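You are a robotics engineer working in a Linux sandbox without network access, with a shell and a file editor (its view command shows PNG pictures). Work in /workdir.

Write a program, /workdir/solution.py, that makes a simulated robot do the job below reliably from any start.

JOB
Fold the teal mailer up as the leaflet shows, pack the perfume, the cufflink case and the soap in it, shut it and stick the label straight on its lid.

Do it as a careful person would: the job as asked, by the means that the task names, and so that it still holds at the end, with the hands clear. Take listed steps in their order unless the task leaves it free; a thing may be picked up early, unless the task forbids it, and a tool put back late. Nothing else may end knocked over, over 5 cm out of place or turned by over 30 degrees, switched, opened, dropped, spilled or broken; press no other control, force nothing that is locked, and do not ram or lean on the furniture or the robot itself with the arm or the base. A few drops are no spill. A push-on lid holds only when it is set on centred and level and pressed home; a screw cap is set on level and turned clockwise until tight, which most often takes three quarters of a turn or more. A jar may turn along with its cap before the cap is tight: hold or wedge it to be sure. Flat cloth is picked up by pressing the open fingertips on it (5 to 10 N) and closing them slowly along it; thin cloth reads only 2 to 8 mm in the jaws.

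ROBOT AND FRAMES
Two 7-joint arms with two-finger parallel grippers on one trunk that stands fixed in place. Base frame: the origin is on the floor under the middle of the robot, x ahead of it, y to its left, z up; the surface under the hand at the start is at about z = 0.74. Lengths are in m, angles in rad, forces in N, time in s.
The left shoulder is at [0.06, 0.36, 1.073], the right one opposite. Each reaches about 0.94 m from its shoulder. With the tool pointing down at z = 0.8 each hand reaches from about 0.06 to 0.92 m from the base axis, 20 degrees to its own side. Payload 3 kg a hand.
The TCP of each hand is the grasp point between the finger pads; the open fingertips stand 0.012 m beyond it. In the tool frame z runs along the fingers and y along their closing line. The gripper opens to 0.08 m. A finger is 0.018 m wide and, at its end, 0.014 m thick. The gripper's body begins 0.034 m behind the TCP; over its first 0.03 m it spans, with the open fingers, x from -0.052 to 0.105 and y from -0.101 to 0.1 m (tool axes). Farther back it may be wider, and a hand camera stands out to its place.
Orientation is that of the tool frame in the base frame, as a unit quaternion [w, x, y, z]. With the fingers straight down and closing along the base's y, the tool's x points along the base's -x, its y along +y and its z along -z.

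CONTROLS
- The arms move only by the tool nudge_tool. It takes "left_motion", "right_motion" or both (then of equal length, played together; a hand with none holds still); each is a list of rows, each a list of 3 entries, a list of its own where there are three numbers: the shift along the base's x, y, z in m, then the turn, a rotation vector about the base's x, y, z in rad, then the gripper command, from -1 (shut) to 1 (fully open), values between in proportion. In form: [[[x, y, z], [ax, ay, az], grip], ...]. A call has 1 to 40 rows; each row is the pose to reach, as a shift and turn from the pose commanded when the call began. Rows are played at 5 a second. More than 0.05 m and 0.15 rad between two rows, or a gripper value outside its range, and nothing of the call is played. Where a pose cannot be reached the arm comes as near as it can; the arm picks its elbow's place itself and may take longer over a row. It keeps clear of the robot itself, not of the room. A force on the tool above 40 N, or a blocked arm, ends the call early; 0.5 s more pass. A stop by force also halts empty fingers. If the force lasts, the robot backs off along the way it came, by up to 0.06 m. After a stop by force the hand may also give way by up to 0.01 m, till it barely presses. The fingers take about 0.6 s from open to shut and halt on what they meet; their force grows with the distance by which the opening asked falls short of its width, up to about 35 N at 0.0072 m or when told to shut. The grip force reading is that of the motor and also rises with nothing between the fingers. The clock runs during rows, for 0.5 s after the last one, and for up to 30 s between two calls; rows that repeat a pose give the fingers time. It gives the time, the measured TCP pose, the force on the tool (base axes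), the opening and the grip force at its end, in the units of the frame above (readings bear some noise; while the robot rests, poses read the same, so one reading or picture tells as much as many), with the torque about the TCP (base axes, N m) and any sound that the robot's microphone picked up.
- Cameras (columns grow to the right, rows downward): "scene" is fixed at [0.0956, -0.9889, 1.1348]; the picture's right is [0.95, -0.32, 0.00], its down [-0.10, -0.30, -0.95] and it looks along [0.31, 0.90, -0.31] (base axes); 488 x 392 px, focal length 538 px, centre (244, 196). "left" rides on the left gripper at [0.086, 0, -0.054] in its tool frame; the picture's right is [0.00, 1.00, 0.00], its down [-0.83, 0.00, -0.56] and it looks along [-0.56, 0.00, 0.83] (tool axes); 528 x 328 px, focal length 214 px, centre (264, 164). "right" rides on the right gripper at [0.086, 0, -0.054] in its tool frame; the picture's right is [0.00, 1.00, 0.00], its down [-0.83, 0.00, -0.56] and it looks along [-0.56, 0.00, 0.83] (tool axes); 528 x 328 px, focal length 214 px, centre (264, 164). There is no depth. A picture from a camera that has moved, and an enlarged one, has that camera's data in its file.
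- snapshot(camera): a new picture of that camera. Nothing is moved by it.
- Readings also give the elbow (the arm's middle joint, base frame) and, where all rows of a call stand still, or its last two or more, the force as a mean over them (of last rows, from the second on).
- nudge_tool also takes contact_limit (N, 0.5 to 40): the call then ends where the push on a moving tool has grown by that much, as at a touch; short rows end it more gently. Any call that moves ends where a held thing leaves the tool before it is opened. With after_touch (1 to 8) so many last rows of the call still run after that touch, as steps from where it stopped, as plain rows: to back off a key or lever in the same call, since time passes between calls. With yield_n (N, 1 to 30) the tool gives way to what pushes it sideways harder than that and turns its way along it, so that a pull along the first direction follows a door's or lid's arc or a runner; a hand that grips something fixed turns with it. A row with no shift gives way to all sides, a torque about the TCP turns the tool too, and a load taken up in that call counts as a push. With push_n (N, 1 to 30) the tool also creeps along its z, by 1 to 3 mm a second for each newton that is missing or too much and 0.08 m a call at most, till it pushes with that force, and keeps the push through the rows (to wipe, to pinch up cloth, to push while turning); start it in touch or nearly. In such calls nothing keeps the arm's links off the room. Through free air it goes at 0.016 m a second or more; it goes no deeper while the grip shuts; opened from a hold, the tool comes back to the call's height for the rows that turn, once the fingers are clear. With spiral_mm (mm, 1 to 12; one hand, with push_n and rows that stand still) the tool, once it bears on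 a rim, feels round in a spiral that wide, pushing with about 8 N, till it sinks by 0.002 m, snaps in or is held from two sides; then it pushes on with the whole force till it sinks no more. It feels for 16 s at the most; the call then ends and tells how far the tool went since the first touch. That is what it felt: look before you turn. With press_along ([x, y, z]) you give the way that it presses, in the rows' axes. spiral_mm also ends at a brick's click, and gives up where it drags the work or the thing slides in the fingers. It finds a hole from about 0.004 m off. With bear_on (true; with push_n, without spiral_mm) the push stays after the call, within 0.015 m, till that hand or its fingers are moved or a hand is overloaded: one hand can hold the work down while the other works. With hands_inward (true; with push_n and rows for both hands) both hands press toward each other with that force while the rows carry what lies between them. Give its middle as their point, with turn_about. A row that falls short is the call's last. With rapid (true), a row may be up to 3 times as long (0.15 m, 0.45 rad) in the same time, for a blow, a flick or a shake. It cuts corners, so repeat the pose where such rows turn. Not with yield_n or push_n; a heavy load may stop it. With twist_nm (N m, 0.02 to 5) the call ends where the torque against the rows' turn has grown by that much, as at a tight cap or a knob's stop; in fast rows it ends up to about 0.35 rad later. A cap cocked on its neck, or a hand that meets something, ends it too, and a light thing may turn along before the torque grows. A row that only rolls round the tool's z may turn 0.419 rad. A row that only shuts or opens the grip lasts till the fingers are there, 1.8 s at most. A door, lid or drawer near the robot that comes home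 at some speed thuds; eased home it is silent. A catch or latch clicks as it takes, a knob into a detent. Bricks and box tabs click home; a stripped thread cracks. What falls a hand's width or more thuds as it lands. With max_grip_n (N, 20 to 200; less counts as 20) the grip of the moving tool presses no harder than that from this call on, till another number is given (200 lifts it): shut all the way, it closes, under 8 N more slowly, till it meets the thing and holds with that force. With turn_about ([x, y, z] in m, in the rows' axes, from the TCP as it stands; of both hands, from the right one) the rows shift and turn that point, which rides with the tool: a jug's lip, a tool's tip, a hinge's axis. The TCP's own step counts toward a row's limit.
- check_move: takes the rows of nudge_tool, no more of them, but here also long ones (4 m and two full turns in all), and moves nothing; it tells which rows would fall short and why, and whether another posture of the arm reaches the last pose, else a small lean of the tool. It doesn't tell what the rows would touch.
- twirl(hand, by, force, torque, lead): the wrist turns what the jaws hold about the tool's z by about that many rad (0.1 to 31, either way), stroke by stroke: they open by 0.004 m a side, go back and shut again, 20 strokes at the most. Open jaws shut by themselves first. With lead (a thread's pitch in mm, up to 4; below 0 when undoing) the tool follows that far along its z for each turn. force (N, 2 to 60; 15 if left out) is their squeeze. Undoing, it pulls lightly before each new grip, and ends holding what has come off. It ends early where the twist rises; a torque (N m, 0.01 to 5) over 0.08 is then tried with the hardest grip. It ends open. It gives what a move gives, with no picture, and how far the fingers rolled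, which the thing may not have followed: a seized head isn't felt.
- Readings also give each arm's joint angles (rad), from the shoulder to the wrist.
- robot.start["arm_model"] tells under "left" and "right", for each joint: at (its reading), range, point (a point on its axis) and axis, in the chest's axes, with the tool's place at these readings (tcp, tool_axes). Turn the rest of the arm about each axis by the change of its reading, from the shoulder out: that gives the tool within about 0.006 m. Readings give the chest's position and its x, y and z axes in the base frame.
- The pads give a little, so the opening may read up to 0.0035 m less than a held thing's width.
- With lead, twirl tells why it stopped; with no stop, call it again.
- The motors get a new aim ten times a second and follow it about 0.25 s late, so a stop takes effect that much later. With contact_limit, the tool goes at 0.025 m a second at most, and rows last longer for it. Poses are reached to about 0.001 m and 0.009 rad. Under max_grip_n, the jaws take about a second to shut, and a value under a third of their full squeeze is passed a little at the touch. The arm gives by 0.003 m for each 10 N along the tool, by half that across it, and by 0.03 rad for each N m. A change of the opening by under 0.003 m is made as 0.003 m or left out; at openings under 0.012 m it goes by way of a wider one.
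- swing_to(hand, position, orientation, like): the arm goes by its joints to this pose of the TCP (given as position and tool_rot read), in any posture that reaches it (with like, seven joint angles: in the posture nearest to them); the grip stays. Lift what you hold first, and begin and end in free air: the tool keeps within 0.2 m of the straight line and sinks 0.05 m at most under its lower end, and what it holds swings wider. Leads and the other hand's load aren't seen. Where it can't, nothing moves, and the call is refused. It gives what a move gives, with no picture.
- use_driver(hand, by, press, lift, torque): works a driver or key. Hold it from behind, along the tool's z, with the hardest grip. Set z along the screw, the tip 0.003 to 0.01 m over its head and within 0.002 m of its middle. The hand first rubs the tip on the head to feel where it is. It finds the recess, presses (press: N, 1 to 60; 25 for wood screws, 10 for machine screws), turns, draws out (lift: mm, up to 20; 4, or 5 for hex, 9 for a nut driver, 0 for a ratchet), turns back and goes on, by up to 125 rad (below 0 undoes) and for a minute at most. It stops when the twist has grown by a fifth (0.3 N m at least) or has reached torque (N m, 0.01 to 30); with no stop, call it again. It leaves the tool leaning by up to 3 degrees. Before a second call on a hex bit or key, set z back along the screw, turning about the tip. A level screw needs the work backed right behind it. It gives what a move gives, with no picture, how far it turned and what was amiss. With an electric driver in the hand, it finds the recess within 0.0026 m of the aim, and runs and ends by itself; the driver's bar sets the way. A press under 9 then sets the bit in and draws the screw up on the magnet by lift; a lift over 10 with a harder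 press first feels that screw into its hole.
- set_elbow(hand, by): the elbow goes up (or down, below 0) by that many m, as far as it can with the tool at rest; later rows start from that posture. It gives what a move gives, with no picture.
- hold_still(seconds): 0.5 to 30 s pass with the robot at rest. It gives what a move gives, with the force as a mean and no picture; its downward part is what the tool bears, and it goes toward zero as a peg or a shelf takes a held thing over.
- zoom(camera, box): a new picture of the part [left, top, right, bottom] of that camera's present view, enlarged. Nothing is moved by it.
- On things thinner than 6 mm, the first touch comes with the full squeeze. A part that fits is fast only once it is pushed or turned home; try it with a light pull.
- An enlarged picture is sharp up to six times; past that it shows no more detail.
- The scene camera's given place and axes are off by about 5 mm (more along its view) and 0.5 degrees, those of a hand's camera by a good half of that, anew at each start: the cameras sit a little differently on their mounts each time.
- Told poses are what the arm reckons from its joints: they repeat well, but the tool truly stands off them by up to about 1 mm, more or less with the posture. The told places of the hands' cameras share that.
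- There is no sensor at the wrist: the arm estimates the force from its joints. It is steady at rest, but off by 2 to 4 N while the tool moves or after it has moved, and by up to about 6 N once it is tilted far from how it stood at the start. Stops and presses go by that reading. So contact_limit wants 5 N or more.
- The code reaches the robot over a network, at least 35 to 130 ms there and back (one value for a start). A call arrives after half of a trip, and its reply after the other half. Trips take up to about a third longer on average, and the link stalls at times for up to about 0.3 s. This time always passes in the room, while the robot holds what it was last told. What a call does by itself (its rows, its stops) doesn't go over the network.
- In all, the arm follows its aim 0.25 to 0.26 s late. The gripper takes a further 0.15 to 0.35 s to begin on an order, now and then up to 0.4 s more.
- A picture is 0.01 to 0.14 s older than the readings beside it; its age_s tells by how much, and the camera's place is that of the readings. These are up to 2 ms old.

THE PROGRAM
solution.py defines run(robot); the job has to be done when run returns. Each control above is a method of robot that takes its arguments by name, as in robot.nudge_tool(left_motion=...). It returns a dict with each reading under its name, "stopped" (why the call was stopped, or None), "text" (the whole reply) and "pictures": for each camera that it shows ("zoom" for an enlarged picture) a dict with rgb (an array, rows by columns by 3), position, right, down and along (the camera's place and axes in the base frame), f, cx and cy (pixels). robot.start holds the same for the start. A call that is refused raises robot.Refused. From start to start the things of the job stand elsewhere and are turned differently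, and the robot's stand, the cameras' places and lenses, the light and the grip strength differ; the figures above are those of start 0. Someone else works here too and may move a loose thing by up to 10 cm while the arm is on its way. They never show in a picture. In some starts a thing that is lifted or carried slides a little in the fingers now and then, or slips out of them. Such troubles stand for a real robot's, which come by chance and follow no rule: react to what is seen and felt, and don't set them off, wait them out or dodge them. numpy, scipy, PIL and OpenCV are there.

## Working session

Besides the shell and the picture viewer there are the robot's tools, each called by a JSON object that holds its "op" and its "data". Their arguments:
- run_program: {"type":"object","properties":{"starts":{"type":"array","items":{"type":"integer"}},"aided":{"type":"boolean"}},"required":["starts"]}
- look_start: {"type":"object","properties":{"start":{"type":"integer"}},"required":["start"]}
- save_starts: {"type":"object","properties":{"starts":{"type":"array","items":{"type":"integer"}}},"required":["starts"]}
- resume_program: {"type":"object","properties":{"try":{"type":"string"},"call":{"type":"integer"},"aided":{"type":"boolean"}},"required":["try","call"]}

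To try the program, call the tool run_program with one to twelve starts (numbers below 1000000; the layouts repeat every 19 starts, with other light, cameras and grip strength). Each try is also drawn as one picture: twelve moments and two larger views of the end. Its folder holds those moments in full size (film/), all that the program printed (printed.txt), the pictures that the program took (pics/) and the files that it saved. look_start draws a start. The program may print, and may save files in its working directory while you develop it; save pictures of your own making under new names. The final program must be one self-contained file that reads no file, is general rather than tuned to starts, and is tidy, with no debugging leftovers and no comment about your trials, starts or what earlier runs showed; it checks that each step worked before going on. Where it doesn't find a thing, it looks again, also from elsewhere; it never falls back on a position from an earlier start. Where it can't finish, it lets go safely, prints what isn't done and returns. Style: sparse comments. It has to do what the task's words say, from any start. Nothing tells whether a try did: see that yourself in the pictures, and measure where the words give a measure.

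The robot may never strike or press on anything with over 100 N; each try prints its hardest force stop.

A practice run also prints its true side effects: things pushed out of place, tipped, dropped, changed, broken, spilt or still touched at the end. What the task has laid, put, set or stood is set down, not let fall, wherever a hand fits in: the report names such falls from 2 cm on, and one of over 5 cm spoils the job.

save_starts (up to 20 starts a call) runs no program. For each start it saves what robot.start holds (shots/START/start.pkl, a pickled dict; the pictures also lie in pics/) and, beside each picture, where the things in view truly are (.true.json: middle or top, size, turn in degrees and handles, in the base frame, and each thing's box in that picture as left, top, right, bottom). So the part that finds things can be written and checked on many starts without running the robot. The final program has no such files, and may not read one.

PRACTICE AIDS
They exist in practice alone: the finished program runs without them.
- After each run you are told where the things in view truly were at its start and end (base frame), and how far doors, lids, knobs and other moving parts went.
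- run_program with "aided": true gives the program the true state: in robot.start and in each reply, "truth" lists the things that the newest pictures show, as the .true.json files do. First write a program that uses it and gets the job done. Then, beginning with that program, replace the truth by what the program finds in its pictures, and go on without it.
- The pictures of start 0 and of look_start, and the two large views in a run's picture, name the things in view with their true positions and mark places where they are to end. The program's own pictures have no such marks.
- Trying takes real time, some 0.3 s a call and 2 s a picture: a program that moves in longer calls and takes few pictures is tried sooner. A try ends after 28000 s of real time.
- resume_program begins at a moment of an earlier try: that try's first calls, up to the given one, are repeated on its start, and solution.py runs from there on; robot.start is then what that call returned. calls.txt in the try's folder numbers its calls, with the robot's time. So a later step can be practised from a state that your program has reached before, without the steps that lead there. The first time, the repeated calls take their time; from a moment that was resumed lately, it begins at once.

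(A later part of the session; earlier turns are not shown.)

{"op": "run_program", "data": {"starts": [21,23,24,25,26,28,31,37], "aided": true}}

```text
start 21: the program ran to its end; ended at 922 s after 463 calls; force stops 0; side effects: none; picture: runs/080_start21/film.png
truly, at the start (base frame, m): teal mailer middle [0.49, -0.272, 0.741], turned 72.0 degrees; perfume middle [0.465, 0.142, 0.751], turned -93.0 degrees; teal mailer inside top [0.487, -0.271, 0.743], turned 72.0 degrees; cufflink case middle [0.41, 0.026, 0.75], turned -59.0 degrees; soap middle [0.309, 0.09, 0.749], turned -34.0 degrees; label middle [0.348, -0.549, 0.815], turned -94.0 degrees; teal mailer right inner wall middle [0.55, -0.093, 0.741], turned to 0.0 degrees (shut 90.0, open 0.0); teal mailer right wall top middle [0.539, -0.125, 0.741], turned to 0.0 degrees (shut 90.0, open 0.0); teal mailer right back ear middle [0.442, -0.137, 0.741], turned to 0.0 degrees (shut 90.0, open 0.0); teal mailer left back ear middle [0.371, -0.352, 0.741], turned to 0.0 degrees (shut 90.0, open 0.0); teal mailer left outer wall middle [0.452, -0.387, 0.741], turned to -0.0 degrees (shut 90.0, open 0.0); teal mailer right lid wing middle [0.353, -0.119, 0.741], turned to 0.0 degrees (shut 90.0, open 0.0); teal mailer left wall top middle [0.441, -0.42, 0.741], turned to 0.0 degrees (shut 90.0, open 0.0); teal mailer right outer wall middle [0.529, -0.157, 0.741], turned to -0.0 degrees (shut 90.0, open 0.0); teal mailer left inner wall middle [0.431, -0.451, 0.741], turned to 0.0 degrees (shut 90.0, open 0.0); teal mailer left lid wing middle [0.289, -0.313, 0.741], turned to 0.0 degrees (shut 90.0, open 0.0)
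truly, at the end (base frame, m): label middle [0.518, 0.013, 0.802], turned -91.0 degrees; teal mailer left wall top middle [0.52, 0.138, 0.803], turned to 77.7 degrees (shut 90.0, open 0.0); teal mailer right wall top middle [0.511, -0.037, 0.803], turned to 78.7 degrees (shut 90.0, open 0.0); teal mailer left outer wall middle [0.52, 0.141, 0.772], turned to 89.7 degrees (shut 90.0, open 0.0); teal mailer right outer wall middle [0.51, -0.041, 0.772], turned to 89.7 degrees (shut 90.0, open 0.0); teal mailer right lid wing middle [0.512, -0.029, 0.778], turned to 90.4 degrees (shut 90.0, open 0.0); teal mailer left inner wall middle [0.52, 0.134, 0.774], turned to 101.4 degrees (shut 90.0, open 0.0); teal mailer right inner wall middle [0.511, -0.034, 0.774], turned to 100.4 degrees (shut 90.0, open 0.0); teal mailer lid middle [0.516, 0.05, 0.8], turned to 91.5 degrees (shut 90.0, open 0.0); teal mailer front wall middle [0.456, 0.053, 0.772], turned to 89.5 degrees (shut 90.0, open 0.0); teal mailer tuck flap middle [0.459, 0.053, 0.771], turned to 88.1 degrees (shut 90.0, open 0.0); teal mailer back wall middle [0.574, 0.047, 0.772], turned to 90.8 degrees (shut 90.0, open 0.0); leaflet middle [0.807, -0.102, 0.873], turned -90.0 degrees
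truly, parts that move: teal mailer right inner wall turns from 90 (shut) to 0 (open) degrees: 0 at the start, 0 to 128.1 on the way, 100.4 at the end; teal mailer right wall top turns from 90 (shut) to 0 (open) degrees: 0 at the start, -0.1 to 80.2 on the way, 78.7 at the end; teal mailer right back ear turns from 90 (shut) to 0 (open) degrees: 0 at the start, -18.5 to 90.1 on the way, 89.5 at the end; teal mailer left back ear turns from 90 (shut) to 0 (open) degrees: 0 at the start, -18.5 to 91.6 on the way, 89.5 at the end; teal mailer left outer wall turns from 90 (shut) to 0 (open) degrees: -0 at the start, -0 to 90.5 on the way, 89.7 at the end; teal mailer right lid wing turns from 90 (shut) to 0 (open) degrees: 0 at the start, 0 to 160 on the way, 90.4 at the end; teal mailer left wall top turns from 90 (shut) to 0 (open) degrees: 0 at the start, 0 to 79.6 on the way, 77.7 at the end; teal mailer right outer wall turns from 90 (shut) to 0 (open) degrees: -0 at the start, -0 to 90.5 on the way, 89.7 at the end
20:stick t=922

start 23: the program ran to its end; ended at 869 s after 447 calls; force stops 0; side effects: none; picture: runs/080_start23/film.png
truly, at the start (base frame, m): teal mailer middle [0.533, 0.03, 0.741], turned -21.0 degrees; perfume middle [0.394, 0.252, 0.751], turned -120.0 degrees; teal mailer inside top [0.534, 0.034, 0.743], turned -21.0 degrees; cufflink case middle [0.685, 0.363, 0.75], turned -68.0 degrees; soap middle [0.533, 0.372, 0.749], turned -71.0 degrees; label middle [0.535, -0.272, 0.815], turned -118.0 degrees; label feeder middle [0.572, -0.291, 0.777], turned -118.0 degrees; teal mailer right front ear middle [0.607, -0.093, 0.741], turned to -0.0 degrees (shut 90.0, open 0.0); teal mailer right inner wall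 middle [0.709, -0.038, 0.741], turned to 0.0 degrees (shut 90.0, open 0.0); teal mailer right wall top middle [0.678, -0.026, 0.741], turned to 0.0 degrees (shut 90.0, open 0.0); teal mailer right outer wall middle [0.646, -0.014, 0.741], turned to -0.0 degrees (shut 90.0, open 0.0); teal mailer front wall middle [0.501, -0.053, 0.741], turned to 0.0 degrees (shut 90.0, open 0.0); teal mailer tuck flap middle [0.627, 0.274, 0.741], turned to -0.0 degrees (shut 90.0, open 0.0); teal mailer right back ear middle [0.671, 0.072, 0.741], turned to 0.0 degrees (shut 90.0, open 0.0); teal mailer left lid wing middle [0.502, 0.234, 0.741], turned to 0.0 degrees (shut 90.0, open 0.0); teal mailer lid middle [0.597, 0.196, 0.741], turned to -0.0 degrees (shut 90.0, open 0.0)
truly, at the end (base frame, m): label middle [0.453, 0.095, 0.802], turned -89.0 degrees; teal mailer right wall top middle [0.458, 0.037, 0.803], turned to 78.0 degrees (shut 90.0, open 0.0); teal mailer left wall top middle [0.448, 0.212, 0.803], turned to 77.8 degrees (shut 90.0, open 0.0); teal mailer left outer wall middle [0.448, 0.216, 0.772], turned to 89.7 degrees (shut 90.0, open 0.0); teal mailer right outer wall middle [0.458, 0.034, 0.772], turned to 89.7 degrees (shut 90.0, open 0.0); teal mailer right lid wing middle [0.458, 0.046, 0.778], turned to 92.6 degrees (shut 90.0, open 0.0); teal mailer right inner wall middle [0.458, 0.041, 0.774], turned to 101.1 degrees (shut 90.0, open 0.0); teal mailer left inner wall middle [0.449, 0.209, 0.774], turned to 101.3 degrees (shut 90.0, open 0.0); teal mailer lid middle [0.454, 0.125, 0.8], turned to 91.5 degrees (shut 90.0, open 0.0); teal mailer front wall middle [0.394, 0.122, 0.772], turned to 89.4 degrees (shut 90.0, open 0.0); teal mailer tuck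 flap middle [0.397, 0.122, 0.771], turned to 88.1 degrees (shut 90.0, open 0.0); teal mailer back wall middle [0.512, 0.128, 0.772], turned to 90.8 degrees (shut 90.0, open 0.0); label feeder middle [0.572, -0.291, 0.777], turned -118.0 degrees
truly, parts that move: teal mailer right front ear turns from 90 (shut) to 0 (open) degrees: -0 at the start, -27.9 to 92.5 on the way, 89.5 at the end; teal mailer right inner wall turns from 90 (shut) to 0 (open) degrees: 0 at the start, 0 to 124 on the way, 101.1 at the end; teal mailer right wall top turns from 90 (shut) to 0 (open) degrees: 0 at the start, -0.1 to 79.5 on the way, 78 at the end; teal mailer right outer wall turns from 90 (shut) to 0 (open) degrees: -0 at the start, -0 to 90.5 on the way, 89.7 at the end; teal mailer front wall turns from 90 (shut) to 0 (open) degrees: 0 at the start, 0 to 146.8 on the way, 89.4 at the end; teal mailer tuck flap turns from 90 (shut) to 0 (open) degrees: -0 at the start, -0 to 103.7 on the way, 88.1 at the end; teal mailer right back ear turns from 90 (shut) to 0 (open) degrees: 0 at the start, -18.9 to 93.1 on the way, 89.5 at the end; teal mailer left lid wing turns from 90 (shut) to 0 (open) degrees: 0 at the start, -14.1 to 159 on the way, 90.1 at the end
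20:stick t=869

start 24: the program ran to its end; ended at 908 s after 446 calls; force stops 0; side effects: none; picture: runs/080_start24/film.png
truly, at the start (base frame, m): teal mailer middle [0.403, -0.129, 0.741], turned 25.0 degrees; perfume middle [0.445, 0.19, 0.751], turned 85.0 degrees; teal mailer inside top [0.402, -0.126, 0.743], turned 25.0 degrees; cufflink case middle [0.547, 0.139, 0.75], turned -161.0 degrees; soap middle [0.578, 0.264, 0.749], turned -14.0 degrees; label middle [0.438, -0.49, 0.815], turned -55.0 degrees; teal mailer right lid wing middle [0.421, 0.076, 0.741], turned to 0.0 degrees (shut 90.0, open 0.0); teal mailer front wall middle [0.441, -0.21, 0.741], turned to 0.0 degrees (shut 90.0, open 0.0); label feeder middle [0.472, -0.467, 0.777], turned -55.0 degrees; teal mailer left front ear middle [0.337, -0.257, 0.741], turned to -0.0 degrees (shut 90.0, open 0.0); teal mailer right back ear middle [0.469, -0.001, 0.741], turned to 0.0 degrees (shut 90.0, open 0.0); teal mailer right front ear middle [0.544, -0.161, 0.741], turned to -0.0 degrees (shut 90.0, open 0.0); teal mailer tuck flap middle [0.293, 0.108, 0.741], turned to -0.0 degrees (shut 90.0, open 0.0); teal mailer lid middle [0.329, 0.032, 0.741], turned to -0.0 degrees (shut 90.0, open 0.0); teal mailer left outer wall middle [0.293, -0.18, 0.741], turned to -0.0 degrees (shut 90.0, open 0.0); teal mailer right inner wall middle [0.575, -0.05, 0.741], turned to 0.0 degrees (shut 90.0, open 0.0)
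truly, at the end (base frame, m): label middle [0.493, -0.035, 0.802], turned -85.0 degrees; teal mailer right wall top middle [0.5, -0.091, 0.803], turned to 78.2 degrees (shut 90.0, open 0.0); teal mailer left wall top middle [0.491, 0.084, 0.803], turned to 77.5 degrees (shut 90.0, open 0.0); teal mailer right outer wall middle [0.5, -0.094, 0.772], turned to 89.7 degrees (shut 90.0, open 0.0); teal mailer left outer wall middle [0.49, 0.088, 0.772], turned to 89.7 degrees (shut 90.0, open 0.0); teal mailer right lid wing middle [0.5, -0.082, 0.778], turned to 91.8 degrees (shut 90.0, open 0.0); teal mailer right inner wall middle [0.5, -0.087, 0.774], turned to 101.0 degrees (shut 90.0, open 0.0); teal mailer left inner wall middle [0.491, 0.081, 0.774], turned to 101.7 degrees (shut 90.0, open 0.0); teal mailer lid middle [0.496, -0.003, 0.8], turned to 91.5 degrees (shut 90.0, open 0.0); teal mailer front wall middle [0.436, -0.006, 0.772], turned to 89.6 degrees (shut 90.0, open 0.0); teal mailer tuck flap middle [0.439, -0.006, 0.771], turned to 88.1 degrees (shut 90.0, open 0.0); teal mailer back wall middle [0.554, 0.0, 0.772], turned to 90.8 degrees (shut 90.0, open 0.0); label feeder middle [0.472, -0.466, 0.777], turned -55.0 degrees; leaflet middle [0.796, 0.134, 0.873], turned -81.0 degrees
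truly, parts that move: teal mailer right lid wing turns from 90 (shut) to 0 (open) degrees: 0 at the start, 0 to 161.8 on the way, 91.8 at the end; teal mailer front wall turns from 90 (shut) to 0 (open) degrees: 0 at the start, 0 to 144.7 on the way, 89.6 at the end; teal mailer left front ear turns from 90 (shut) to 0 (open) degrees: -0 at the start, -23 to 91.9 on the way, 89.5 at the end; teal mailer right back ear turns from 90 (shut) to 0 (open) degrees: 0 at the start, -19.3 to 90.1 on the way, 89.5 at the end; teal mailer right front ear turns from 90 (shut) to 0 (open) degrees: -0 at the start, -23 to 90.1 on the way, 89.5 at the end; teal mailer tuck flap turns from 90 (shut) to 0 (open) degrees: -0 at the start, -0 to 103.4 on the way, 88.1 at the end; teal mailer lid turns from 90 (shut) to 0 (open) degrees: -0 at the start, -2 to 91.5 on the way, 91.5 at the end; teal mailer left outer wall turns from 90 (shut) to 0 (open) degrees: -0 at the start, -0 to 90.5 on the way, 89.7 at the end
20:stick t=908

start 25: the program ran to its end; ended at 886 s after 448 calls; force stops 2, the hardest at 40 N; side effects: none; picture: runs/080_start25/film.png
truly, at the start (base frame, m): teal mailer middle [0.433, -0.085, 0.741], turned -94.0 degrees; perfume middle [0.56, 0.192, 0.751], turned -163.0 degrees; teal mailer inside top [0.437, -0.085, 0.743], turned -94.0 degrees; cufflink case middle [0.374, 0.243, 0.75], turned 105.0 degrees; soap middle [0.468, 0.248, 0.749], turned 98.0 degrees; label middle [0.567, -0.399, 0.815], turned -77.0 degrees; label feeder middle [0.606, -0.389, 0.777], turned -77.0 degrees; teal mailer right lid wing middle [0.604, -0.198, 0.741], turned to 0.0 degrees (shut 90.0, open 0.0); teal mailer right back ear middle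 [0.513, -0.204, 0.741], turned to 0.0 degrees (shut 90.0, open 0.0); leaflet middle [0.808, 0.16, 0.873], turned -77.0 degrees; teal mailer lid middle [0.61, -0.096, 0.741], turned to -0.0 degrees (shut 90.0, open 0.0); teal mailer tuck flap middle [0.694, -0.102, 0.741], turned to -0.0 degrees (shut 90.0, open 0.0); teal mailer back wall middle [0.522, -0.091, 0.741], turned to -0.0 degrees (shut 90.0, open 0.0); teal mailer right wall top middle [0.422, -0.24, 0.741], turned to 0.0 degrees (shut 90.0, open 0.0); teal mailer left inner wall middle [0.446, 0.104, 0.741], turned to 0.0 degrees (shut 90.0, open 0.0); teal mailer right outer wall middle [0.425, -0.206, 0.741], turned to -0.0 degrees (shut 90.0, open 0.0)
truly, at the end (base frame, m): label middle [0.522, 0.014, 0.802], turned -87.0 degrees; teal mailer left wall top middle [0.516, 0.134, 0.803], turned to 77.1 degrees (shut 90.0, open 0.0); teal mailer right wall top middle [0.525, -0.041, 0.803], turned to 77.9 degrees (shut 90.0, open 0.0); teal mailer left outer wall middle [0.516, 0.137, 0.772], turned to 89.7 degrees (shut 90.0, open 0.0); teal mailer right outer wall middle [0.525, -0.045, 0.772], turned to 89.7 degrees (shut 90.0, open 0.0); teal mailer right lid wing middle [0.525, -0.033, 0.778], turned to 90.7 degrees (shut 90.0, open 0.0); teal mailer left inner wall middle [0.516, 0.13, 0.774], turned to 102.0 degrees (shut 90.0, open 0.0); teal mailer right inner wall middle [0.525, -0.038, 0.774], turned to 101.3 degrees (shut 90.0, open 0.0); teal mailer lid middle [0.521, 0.046, 0.8], turned to 91.5 degrees (shut 90.0, open 0.0); teal mailer front wall middle [0.461, 0.043, 0.772], turned to 89.5 degrees (shut 90.0, open 0.0); teal mailer back wall middle [0.579, 0.049, 0.772], turned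 to 90.8 degrees (shut 90.0, open 0.0); label feeder middle [0.607, -0.389, 0.777], turned -77.0 degrees; leaflet middle [0.808, 0.16, 0.873], turned -77.0 degrees
truly, parts that move: teal mailer right lid wing turns from 90 (shut) to 0 (open) degrees: 0 at the start, 0 to 160.2 on the way, 90.7 at the end; teal mailer right back ear turns from 90 (shut) to 0 (open) degrees: 0 at the start, -19.5 to 90.1 on the way, 89.5 at the end; teal mailer lid turns from 90 (shut) to 0 (open) degrees: -0 at the start, -2.3 to 91.5 on the way, 91.5 at the end; teal mailer tuck flap turns from 90 (shut) to 0 (open) degrees: -0 at the start, -0 to 104.1 on the way, 88.1 at the end; teal mailer back wall turns from 90 (shut) to 0 (open) degrees: -0 at the start, -0 to 144.9 on the way, 90.8 at the end; teal mailer right wall top turns from 90 (shut) to 0 (open) degrees: 0 at the start, -0.1 to 79.5 on the way, 77.9 at the end; teal mailer left inner wall turns from 90 (shut) to 0 (open) degrees: 0 at the start, 0 to 126.6 on the way, 102 at the end; teal mailer right outer wall turns from 90 (shut) to 0 (open) degrees: -0 at the start, -0 to 90.5 on the way, 89.7 at the end
20:stick t=886

start 26: the program ran to its end; ended at 987 s after 474 calls; force stops 0; side effects: none; picture: runs/080_start26/film.png
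truly, at the start (base frame, m): teal mailer middle [0.482, 0.049, 0.741], turned -144.0 degrees; perfume middle [0.485, 0.338, 0.751], turned 55.0 degrees; teal mailer inside top [0.484, 0.046, 0.743], turned -144.0 degrees; cufflink case middle [0.656, 0.369, 0.75], turned 88.0 degrees; soap middle [0.344, 0.215, 0.749], turned -132.0 degrees; label middle [0.382, -0.283, 0.815], turned -56.0 degrees; teal mailer right outer wall middle [0.384, -0.023, 0.741], turned to -0.0 degrees (shut 90.0, open 0.0); teal mailer right back ear middle [0.443, -0.09, 0.741], turned to 0.0 degrees (shut 90.0, open 0.0); teal mailer right wall top middle [0.357, -0.044, 0.741], turned to 0.0 degrees (shut 90.0, open 0.0); teal mailer right inner wall middle [0.33, -0.063, 0.741], turned to 0.0 degrees (shut 90.0, open 0.0); teal mailer left front ear middle [0.521, 0.187, 0.741], turned to -0.0 degrees (shut 90.0, open 0.0); teal mailer front wall middle [0.429, 0.121, 0.741], turned to 0.0 degrees (shut 90.0, open 0.0); teal mailer right front ear middle [0.338, 0.052, 0.741], turned to -0.0 degrees (shut 90.0, open 0.0); label feeder middle [0.416, -0.26, 0.777], turned -56.0 degrees; teal mailer back wall middle [0.535, -0.023, 0.741], turned to -0.0 degrees (shut 90.0, open 0.0); teal mailer right lid wing middle [0.506, -0.155, 0.741], turned to 0.0 degrees (shut 90.0, open 0.0)
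truly, at the end (base frame, m): teal mailer middle [0.599, 0.094, 0.741], turned -57.0 degrees; perfume middle [0.577, 0.134, 0.754], turned 30.0 degrees; cufflink case middle [0.627, 0.085, 0.753], turned 120.0 degrees; label middle [0.382, -0.283, 0.815], turned -56.0 degrees; teal mailer tuck flap middle [0.558, 0.067, 0.829], turned to 101.9 degrees (shut 90.0, open 0.0); teal mailer left wall top middle [0.551, 0.167, 0.803], turned to 76.4 degrees (shut 90.0, open 0.0); teal mailer left lid wing middle [0.554, 0.159, 0.809], turned to 90.3 degrees (shut 90.0, open 0.0); teal mailer right lid wing middle [0.641, 0.027, 0.809], turned to 90.9 degrees (shut 90.0, open 0.0); teal mailer right wall top middle [0.647, 0.02, 0.803], turned to 77.9 degrees (shut 90.0, open 0.0); teal mailer left outer wall middle [0.549, 0.17, 0.772], turned to 89.7 degrees (shut 90.0, open 0.0); teal mailer lid middle [0.607, 0.099, 0.829], turned to 64.1 degrees (shut 90.0, open 0.0); teal mailer left inner wall middle [0.553, 0.164, 0.774], turned to 102.7 degrees (shut 90.0, open 0.0); teal mailer front wall middle [0.55, 0.061, 0.772], turned to 90.0 degrees (shut 90.0, open 0.0); teal mailer right outer wall middle [0.649, 0.018, 0.772], turned to 89.7 degrees (shut 90.0, open 0.0); teal mailer back wall middle [0.649, 0.127, 0.772], turned to 88.7 degrees (shut 90.0, open 0.0); label feeder middle [0.416, -0.26, 0.777], turned -56.0 degrees
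truly, parts that move: teal mailer right outer wall turns from 90 (shut) to 0 (open) degrees: -0 at the start, -0 to 90.5 on the way, 89.7 at the end; teal mailer right back ear turns from 90 (shut) to 0 (open) degrees: 0 at the start, -18.3 to 91.7 on the way, 89.5 at the end; teal mailer right wall top turns from 90 (shut) to 0 (open) degrees: 0 at the start, -0.1 to 79.6 on the way, 77.9 at the end; teal mailer right inner wall turns from 90 (shut) to 0 (open) degrees: 0 at the start, 0 to 126.8 on the way, 101.3 at the end; teal mailer left front ear turns from 90 (shut) to 0 (open) degrees: -0 at the start, -26 to 90 on the way, 89.5 at the end; teal mailer front wall turns from 90 (shut) to 0 (open) degrees: 0 at the start, 0 to 145.8 on the way, 90 at the end; teal mailer right front ear turns from 90 (shut) to 0 (open) degrees: -0 at the start, -26 to 92.8 on the way, 89.5 at the end; teal mailer back wall turns from 90 (shut) to 0 (open) degrees: -0 at the start, -0 to 144.4 on the way, 88.7 at the end
Not done: shut it, label it (the mailer's lid would not fold).
19:shut_lid t=986

start 28: the program ran to its end; ended at 899 s after 439 calls; force stops 0; side effects: none; picture: runs/080_start28/film.png
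truly, at the start (base frame, m): teal mailer middle [0.521, 0.024, 0.741], turned -122.0 degrees; perfume middle [0.691, 0.272, 0.751], turned 139.0 degrees; teal mailer inside top [0.525, 0.022, 0.743], turned -122.0 degrees; cufflink case middle [0.472, 0.348, 0.75], turned -145.0 degrees; soap middle [0.726, 0.109, 0.749], turned -31.0 degrees; label middle [0.534, -0.399, 0.815], turned -60.0 degrees; label feeder middle [0.569, -0.378, 0.777], turned -60.0 degrees; teal mailer right lid wing middle [0.62, -0.156, 0.741], turned to 0.0 degrees (shut 90.0, open 0.0); teal mailer left inner wall middle [0.621, 0.185, 0.741], turned to 0.0 degrees (shut 90.0, open 0.0); teal mailer right back ear middle [0.537, -0.119, 0.741], turned to 0.0 degrees (shut 90.0, open 0.0); teal mailer left front ear middle [0.506, 0.168, 0.741], turned to -0.0 degrees (shut 90.0, open 0.0); teal mailer left wall top middle [0.603, 0.157, 0.741], turned to 0.0 degrees (shut 90.0, open 0.0); teal mailer left outer wall middle [0.585, 0.128, 0.741], turned to -0.0 degrees (shut 90.0, open 0.0); teal mailer lid middle [0.672, -0.069, 0.741], turned to -0.0 degrees (shut 90.0, open 0.0); teal mailer tuck flap middle [0.744, -0.113, 0.741], turned to -0.0 degrees (shut 90.0, open 0.0); teal mailer right inner wall middle [0.422, -0.136, 0.741], turned to 0.0 degrees (shut 90.0, open 0.0)
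truly, at the end (base frame, m): label middle [0.568, 0.06, 0.802], turned -85.0 degrees; teal mailer left wall top middle [0.566, 0.18, 0.803], turned to 77.4 degrees (shut 90.0, open 0.0); teal mailer right wall top middle [0.575, 0.005, 0.803], turned to 79.5 degrees (shut 90.0, open 0.0); teal mailer left outer wall middle [0.566, 0.184, 0.772], turned to 89.7 degrees (shut 90.0, open 0.0); teal mailer right outer wall middle [0.575, 0.002, 0.772], turned to 89.6 degrees (shut 90.0, open 0.0); teal mailer right lid wing middle [0.575, 0.014, 0.778], turned to 90.4 degrees (shut 90.0, open 0.0); teal mailer left inner wall middle [0.566, 0.177, 0.774], turned to 101.7 degrees (shut 90.0, open 0.0); teal mailer right inner wall middle [0.575, 0.009, 0.774], turned to 99.7 degrees (shut 90.0, open 0.0); teal mailer lid middle [0.571, 0.093, 0.8], turned to 91.5 degrees (shut 90.0, open 0.0); teal mailer front wall middle [0.511, 0.09, 0.772], turned to 89.6 degrees (shut 90.0, open 0.0); teal mailer back wall middle [0.629, 0.096, 0.772], turned to 90.8 degrees (shut 90.0, open 0.0); label feeder middle [0.569, -0.378, 0.777], turned -60.0 degrees; leaflet middle [0.904, 0.274, 0.873], turned -99.0 degrees
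truly, parts that move: teal mailer right lid wing turns from 90 (shut) to 0 (open) degrees: 0 at the start, 0 to 159.5 on the way, 90.4 at the end; teal mailer left inner wall turns from 90 (shut) to 0 (open) degrees: 0 at the start, 0 to 125.3 on the way, 101.7 at the end; teal mailer right back ear turns from 90 (shut) to 0 (open) degrees: 0 at the start, -19.1 to 90.1 on the way, 89.5 at the end; teal mailer left front ear turns from 90 (shut) to 0 (open) degrees: -0 at the start, -13.9 to 93.9 on the way, 89.5 at the end; teal mailer left wall top turns from 90 (shut) to 0 (open) degrees: 0 at the start, 0 to 79.6 on the way, 77.4 at the end; teal mailer left outer wall turns from 90 (shut) to 0 (open) degrees: -0 at the start, -0 to 90.4 on the way, 89.7 at the end; teal mailer lid turns from 90 (shut) to 0 (open) degrees: -0 at the start, -2.5 to 91.5 on the way, 91.5 at the end; teal mailer tuck flap turns from 90 (shut) to 0 (open) degrees: -0 at the start, -0 to 106.5 on the way, 88.1 at the end
20:stick t=899

start 31: the program ran to its end; ended at 700 s after 379 calls; force stops 1, the hardest at 40 N; side effects: none; picture: runs/080_start31/film.png
truly, at the start (base frame, m): teal mailer middle [0.519, 0.013, 0.741], turned -117.0 degrees; perfume middle [0.721, 0.167, 0.751], turned 149.0 degrees; teal mailer inside top [0.523, 0.011, 0.743], turned -117.0 degrees; cufflink case middle [0.647, 0.266, 0.75], turned 118.0 degrees; soap middle [0.458, 0.368, 0.749], turned 159.0 degrees; label middle [0.664, -0.324, 0.815], turned -97.0 degrees; teal mailer right lid wing middle [0.633, -0.158, 0.741], turned to 0.0 degrees (shut 90.0, open 0.0); teal mailer right back ear middle [0.547, -0.128, 0.741], turned to 0.0 degrees (shut 90.0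, open 0.0); teal mailer lid middle [0.678, -0.066, 0.741], turned to -0.0 degrees (shut 90.0, open 0.0); teal mailer back wall middle [0.599, -0.027, 0.741], turned to -0.0 degrees (shut 90.0, open 0.0); teal mailer tuck flap middle [0.753, -0.104, 0.741], turned to -0.0 degrees (shut 90.0, open 0.0); teal mailer right outer wall middle [0.464, -0.095, 0.741], turned to -0.0 degrees (shut 90.0, open 0.0); teal mailer right wall top middle [0.449, -0.126, 0.741], turned to 0.0 degrees (shut 90.0, open 0.0); label feeder middle [0.705, -0.329, 0.777], turned -97.0 degrees; teal mailer right inner wall middle [0.434, -0.155, 0.741], turned to 0.0 degrees (shut 90.0, open 0.0); teal mailer left lid wing middle [0.724, 0.024, 0.741], turned to 0.0 degrees (shut 90.0, open 0.0)
truly, at the end (base frame, m): teal mailer middle [0.519, 0.048, 0.741], turned -91.0 degrees; perfume middle [0.721, 0.167, 0.751], turned 149.0 degrees; teal mailer inside top [0.523, 0.048, 0.743], turned -91.0 degrees; cufflink case middle [0.721, 0.289, 0.75], turned 90.0 degrees; soap middle [0.458, 0.368, 0.749], turned 159.0 degrees; label middle [0.664, -0.324, 0.815], turned -97.0 degrees; teal mailer right lid wing middle [0.576, -0.055, 0.861], turned to 0.0 degrees (shut 90.0, open 0.0); teal mailer left lid wing middle [0.579, 0.149, 0.861], turned to 1.6 degrees (shut 90.0, open 0.0); teal mailer right wall top middle [0.517, -0.04, 0.803], turned to 78.3 degrees (shut 90.0, open 0.0); teal mailer left wall top middle [0.521, 0.135, 0.803], turned to 78.0 degrees (shut 90.0, open 0.0); teal mailer tuck flap middle [0.577, 0.047, 0.944], turned to -0.9 degrees (shut 90.0, open 0.0); teal mailer right outer wall middle [0.517, -0.043, 0.772], turned to 89.7 degrees (shut 90.0, open 0.0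); teal mailer left outer wall middle [0.521, 0.139, 0.772], turned to 89.7 degrees (shut 90.0, open 0.0); teal mailer right inner wall middle [0.517, -0.036, 0.774], turned to 100.9 degrees (shut 90.0, open 0.0); teal mailer left inner wall middle [0.521, 0.132, 0.774], turned to 101.1 degrees (shut 90.0, open 0.0); teal mailer lid middle [0.577, 0.047, 0.86], turned to 1.2 degrees (shut 90.0, open 0.0)
truly, parts that move: teal mailer right lid wing turns from 90 (shut) to 0 (open) degrees: 0 at the start, 0 to 0 on the way, 0 at the end; teal mailer right back ear turns from 90 (shut) to 0 (open) degrees: 0 at the start, -17.5 to 90.6 on the way, 89.5 at the end; teal mailer lid turns from 90 (shut) to 0 (open) degrees: -0 at the start, -0.8 to 1.8 on the way, 1.2 at the end; teal mailer back wall turns from 90 (shut) to 0 (open) degrees: -0 at the start, -0 to 144 on the way, 89.7 at the end; teal mailer tuck flap turns from 90 (shut) to 0 (open) degrees: -0 at the start, -1.4 to 0.7 on the way, -0.9 at the end; teal mailer right outer wall turns from 90 (shut) to 0 (open) degrees: -0 at the start, -0 to 90.4 on the way, 89.7 at the end; teal mailer right wall top turns from 90 (shut) to 0 (open) degrees: 0 at the start, -0.1 to 79.5 on the way, 78.3 at the end; teal mailer right inner wall turns from 90 (shut) to 0 (open) degrees: 0 at the start, 0 to 123.6 on the way, 100.9 at the end
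Not done: pack it, shut it, label it (the perfume could not be packed).
14:the perfume could not be t=700

start 37: the program ran to its end; ended at 912 s after 460 calls; force stops 1, the hardest at 40 N; side effects: none; picture: runs/080_start37/film.png
truly, at the start (base frame, m): teal mailer middle [0.349, -0.145, 0.741], turned -73.0 degrees; perfume middle [0.404, 0.208, 0.751], turned -17.0 degrees; teal mailer inside top [0.353, -0.144, 0.743], turned -73.0 degrees; cufflink case middle [0.525, 0.199, 0.75], turned -146.0 degrees; soap middle [0.571, 0.321, 0.749], turned 76.0 degrees; label middle [0.323, -0.536, 0.815], turned -86.0 degrees; teal mailer right lid wing middle [0.549, -0.19, 0.741], turned to 0.0 degrees (shut 90.0, open 0.0); teal mailer right back ear middle [0.466, -0.228, 0.741], turned to 0.0 degrees (shut 90.0, open 0.0); teal mailer lid middle [0.519, -0.093, 0.741], turned to -0.0 degrees (shut 90.0, open 0.0); teal mailer back wall middle [0.435, -0.119, 0.741], turned to -0.0 degrees (shut 90.0, open 0.0); teal mailer right outer wall middle [0.384, -0.261, 0.741], turned to -0.0 degrees (shut 90.0, open 0.0); teal mailer right wall top middle [0.394, -0.293, 0.741], turned to 0.0 degrees (shut 90.0, open 0.0); teal mailer right inner wall middle [0.404, -0.325, 0.741], turned to 0.0 degrees (shut 90.0, open 0.0); teal mailer tuck flap middle [0.599, -0.069, 0.741], turned to -0.0 degrees (shut 90.0, open 0.0); teal mailer left lid wing middle [0.49, 0.005, 0.741], turned to 0.0 degrees (shut 90.0, open 0.0); teal mailer right front ear middle [0.297, -0.279, 0.741], turned to -0.0 degrees (shut 90.0, open 0.0)
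truly, at the end (base frame, m): label middle [0.459, -0.008, 0.802], turned -86.0 degrees; teal mailer left wall top middle [0.458, 0.11, 0.803], turned to 78.4 degrees (shut 90.0, open 0.0); teal mailer right wall top middle [0.466, -0.065, 0.803], turned to 78.5 degrees (shut 90.0, open 0.0); teal mailer left outer wall middle [0.458, 0.113, 0.772], turned to 89.7 degrees (shut 90.0, open 0.0); teal mailer right outer wall middle [0.466, -0.068, 0.772], turned to 89.7 degrees (shut 90.0, open 0.0); teal mailer right lid wing middle [0.466, -0.056, 0.778], turned to 91.4 degrees (shut 90.0, open 0.0); teal mailer left inner wall middle [0.458, 0.106, 0.774], turned to 100.8 degrees (shut 90.0, open 0.0); teal mailer right inner wall middle [0.466, -0.061, 0.774], turned to 100.7 degrees (shut 90.0, open 0.0); teal mailer lid middle [0.463, 0.022, 0.8], turned to 91.5 degrees (shut 90.0, open 0.0); teal mailer front wall middle [0.403, 0.02, 0.772], turned to 89.5 degrees (shut 90.0, open 0.0); teal mailer tuck flap middle [0.406, 0.02, 0.771], turned to 88.1 degrees (shut 90.0, open 0.0); teal mailer back wall middle [0.52, 0.025, 0.772], turned to 90.8 degrees (shut 90.0, open 0.0); leaflet middle [0.77, 0.012, 0.873], turned -82.0 degrees; label feeder middle [0.364, -0.533, 0.777], turned -86.0 degrees
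truly, parts that move: teal mailer right lid wing turns from 90 (shut) to 0 (open) degrees: 0 at the start, 0 to 160.8 on the way, 91.4 at the end; teal mailer right back ear turns from 90 (shut) to 0 (open) degrees: 0 at the start, -20.6 to 90.1 on the way, 89.5 at the end; teal mailer lid turns from 90 (shut) to 0 (open) degrees: -0 at the start, -1.8 to 91.5 on the way, 91.5 at the end; teal mailer back wall turns from 90 (shut) to 0 (open) degrees: -0 at the start, -0 to 145.3 on the way, 90.8 at the end; teal mailer right outer wall turns from 90 (shut) to 0 (open) degrees: -0 at the start, -0 to 90.5 on the way, 89.7 at the end; teal mailer right wall top turns from 90 (shut) to 0 (open) degrees: 0 at the start, -0.1 to 79.9 on the way, 78.5 at the end; teal mailer right inner wall turns from 90 (shut) to 0 (open) degrees: 0 at the start, 0 to 127.5 on the way, 100.7 at the end; teal mailer tuck flap turns from 90 (shut) to 0 (open) degrees: -0 at the start, -0 to 103.7 on the way, 88.1 at the end
20:stick t=912
```

```bash
cd /workdir && ls && wc -l src/*.py
```

```text
build
dev
ed
fk
fkq
last
lg
mk
pics
py
runs
shots
solution.py
src
start0
zs
  122 src/a_head.py
  191 src/b_shapes.py
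  237 src/c_see.py
  217 src/d_arms.py
  323 src/e_steps.py
  138 src/f_plan.py
  465 src/g_job.py
 1693 total
```

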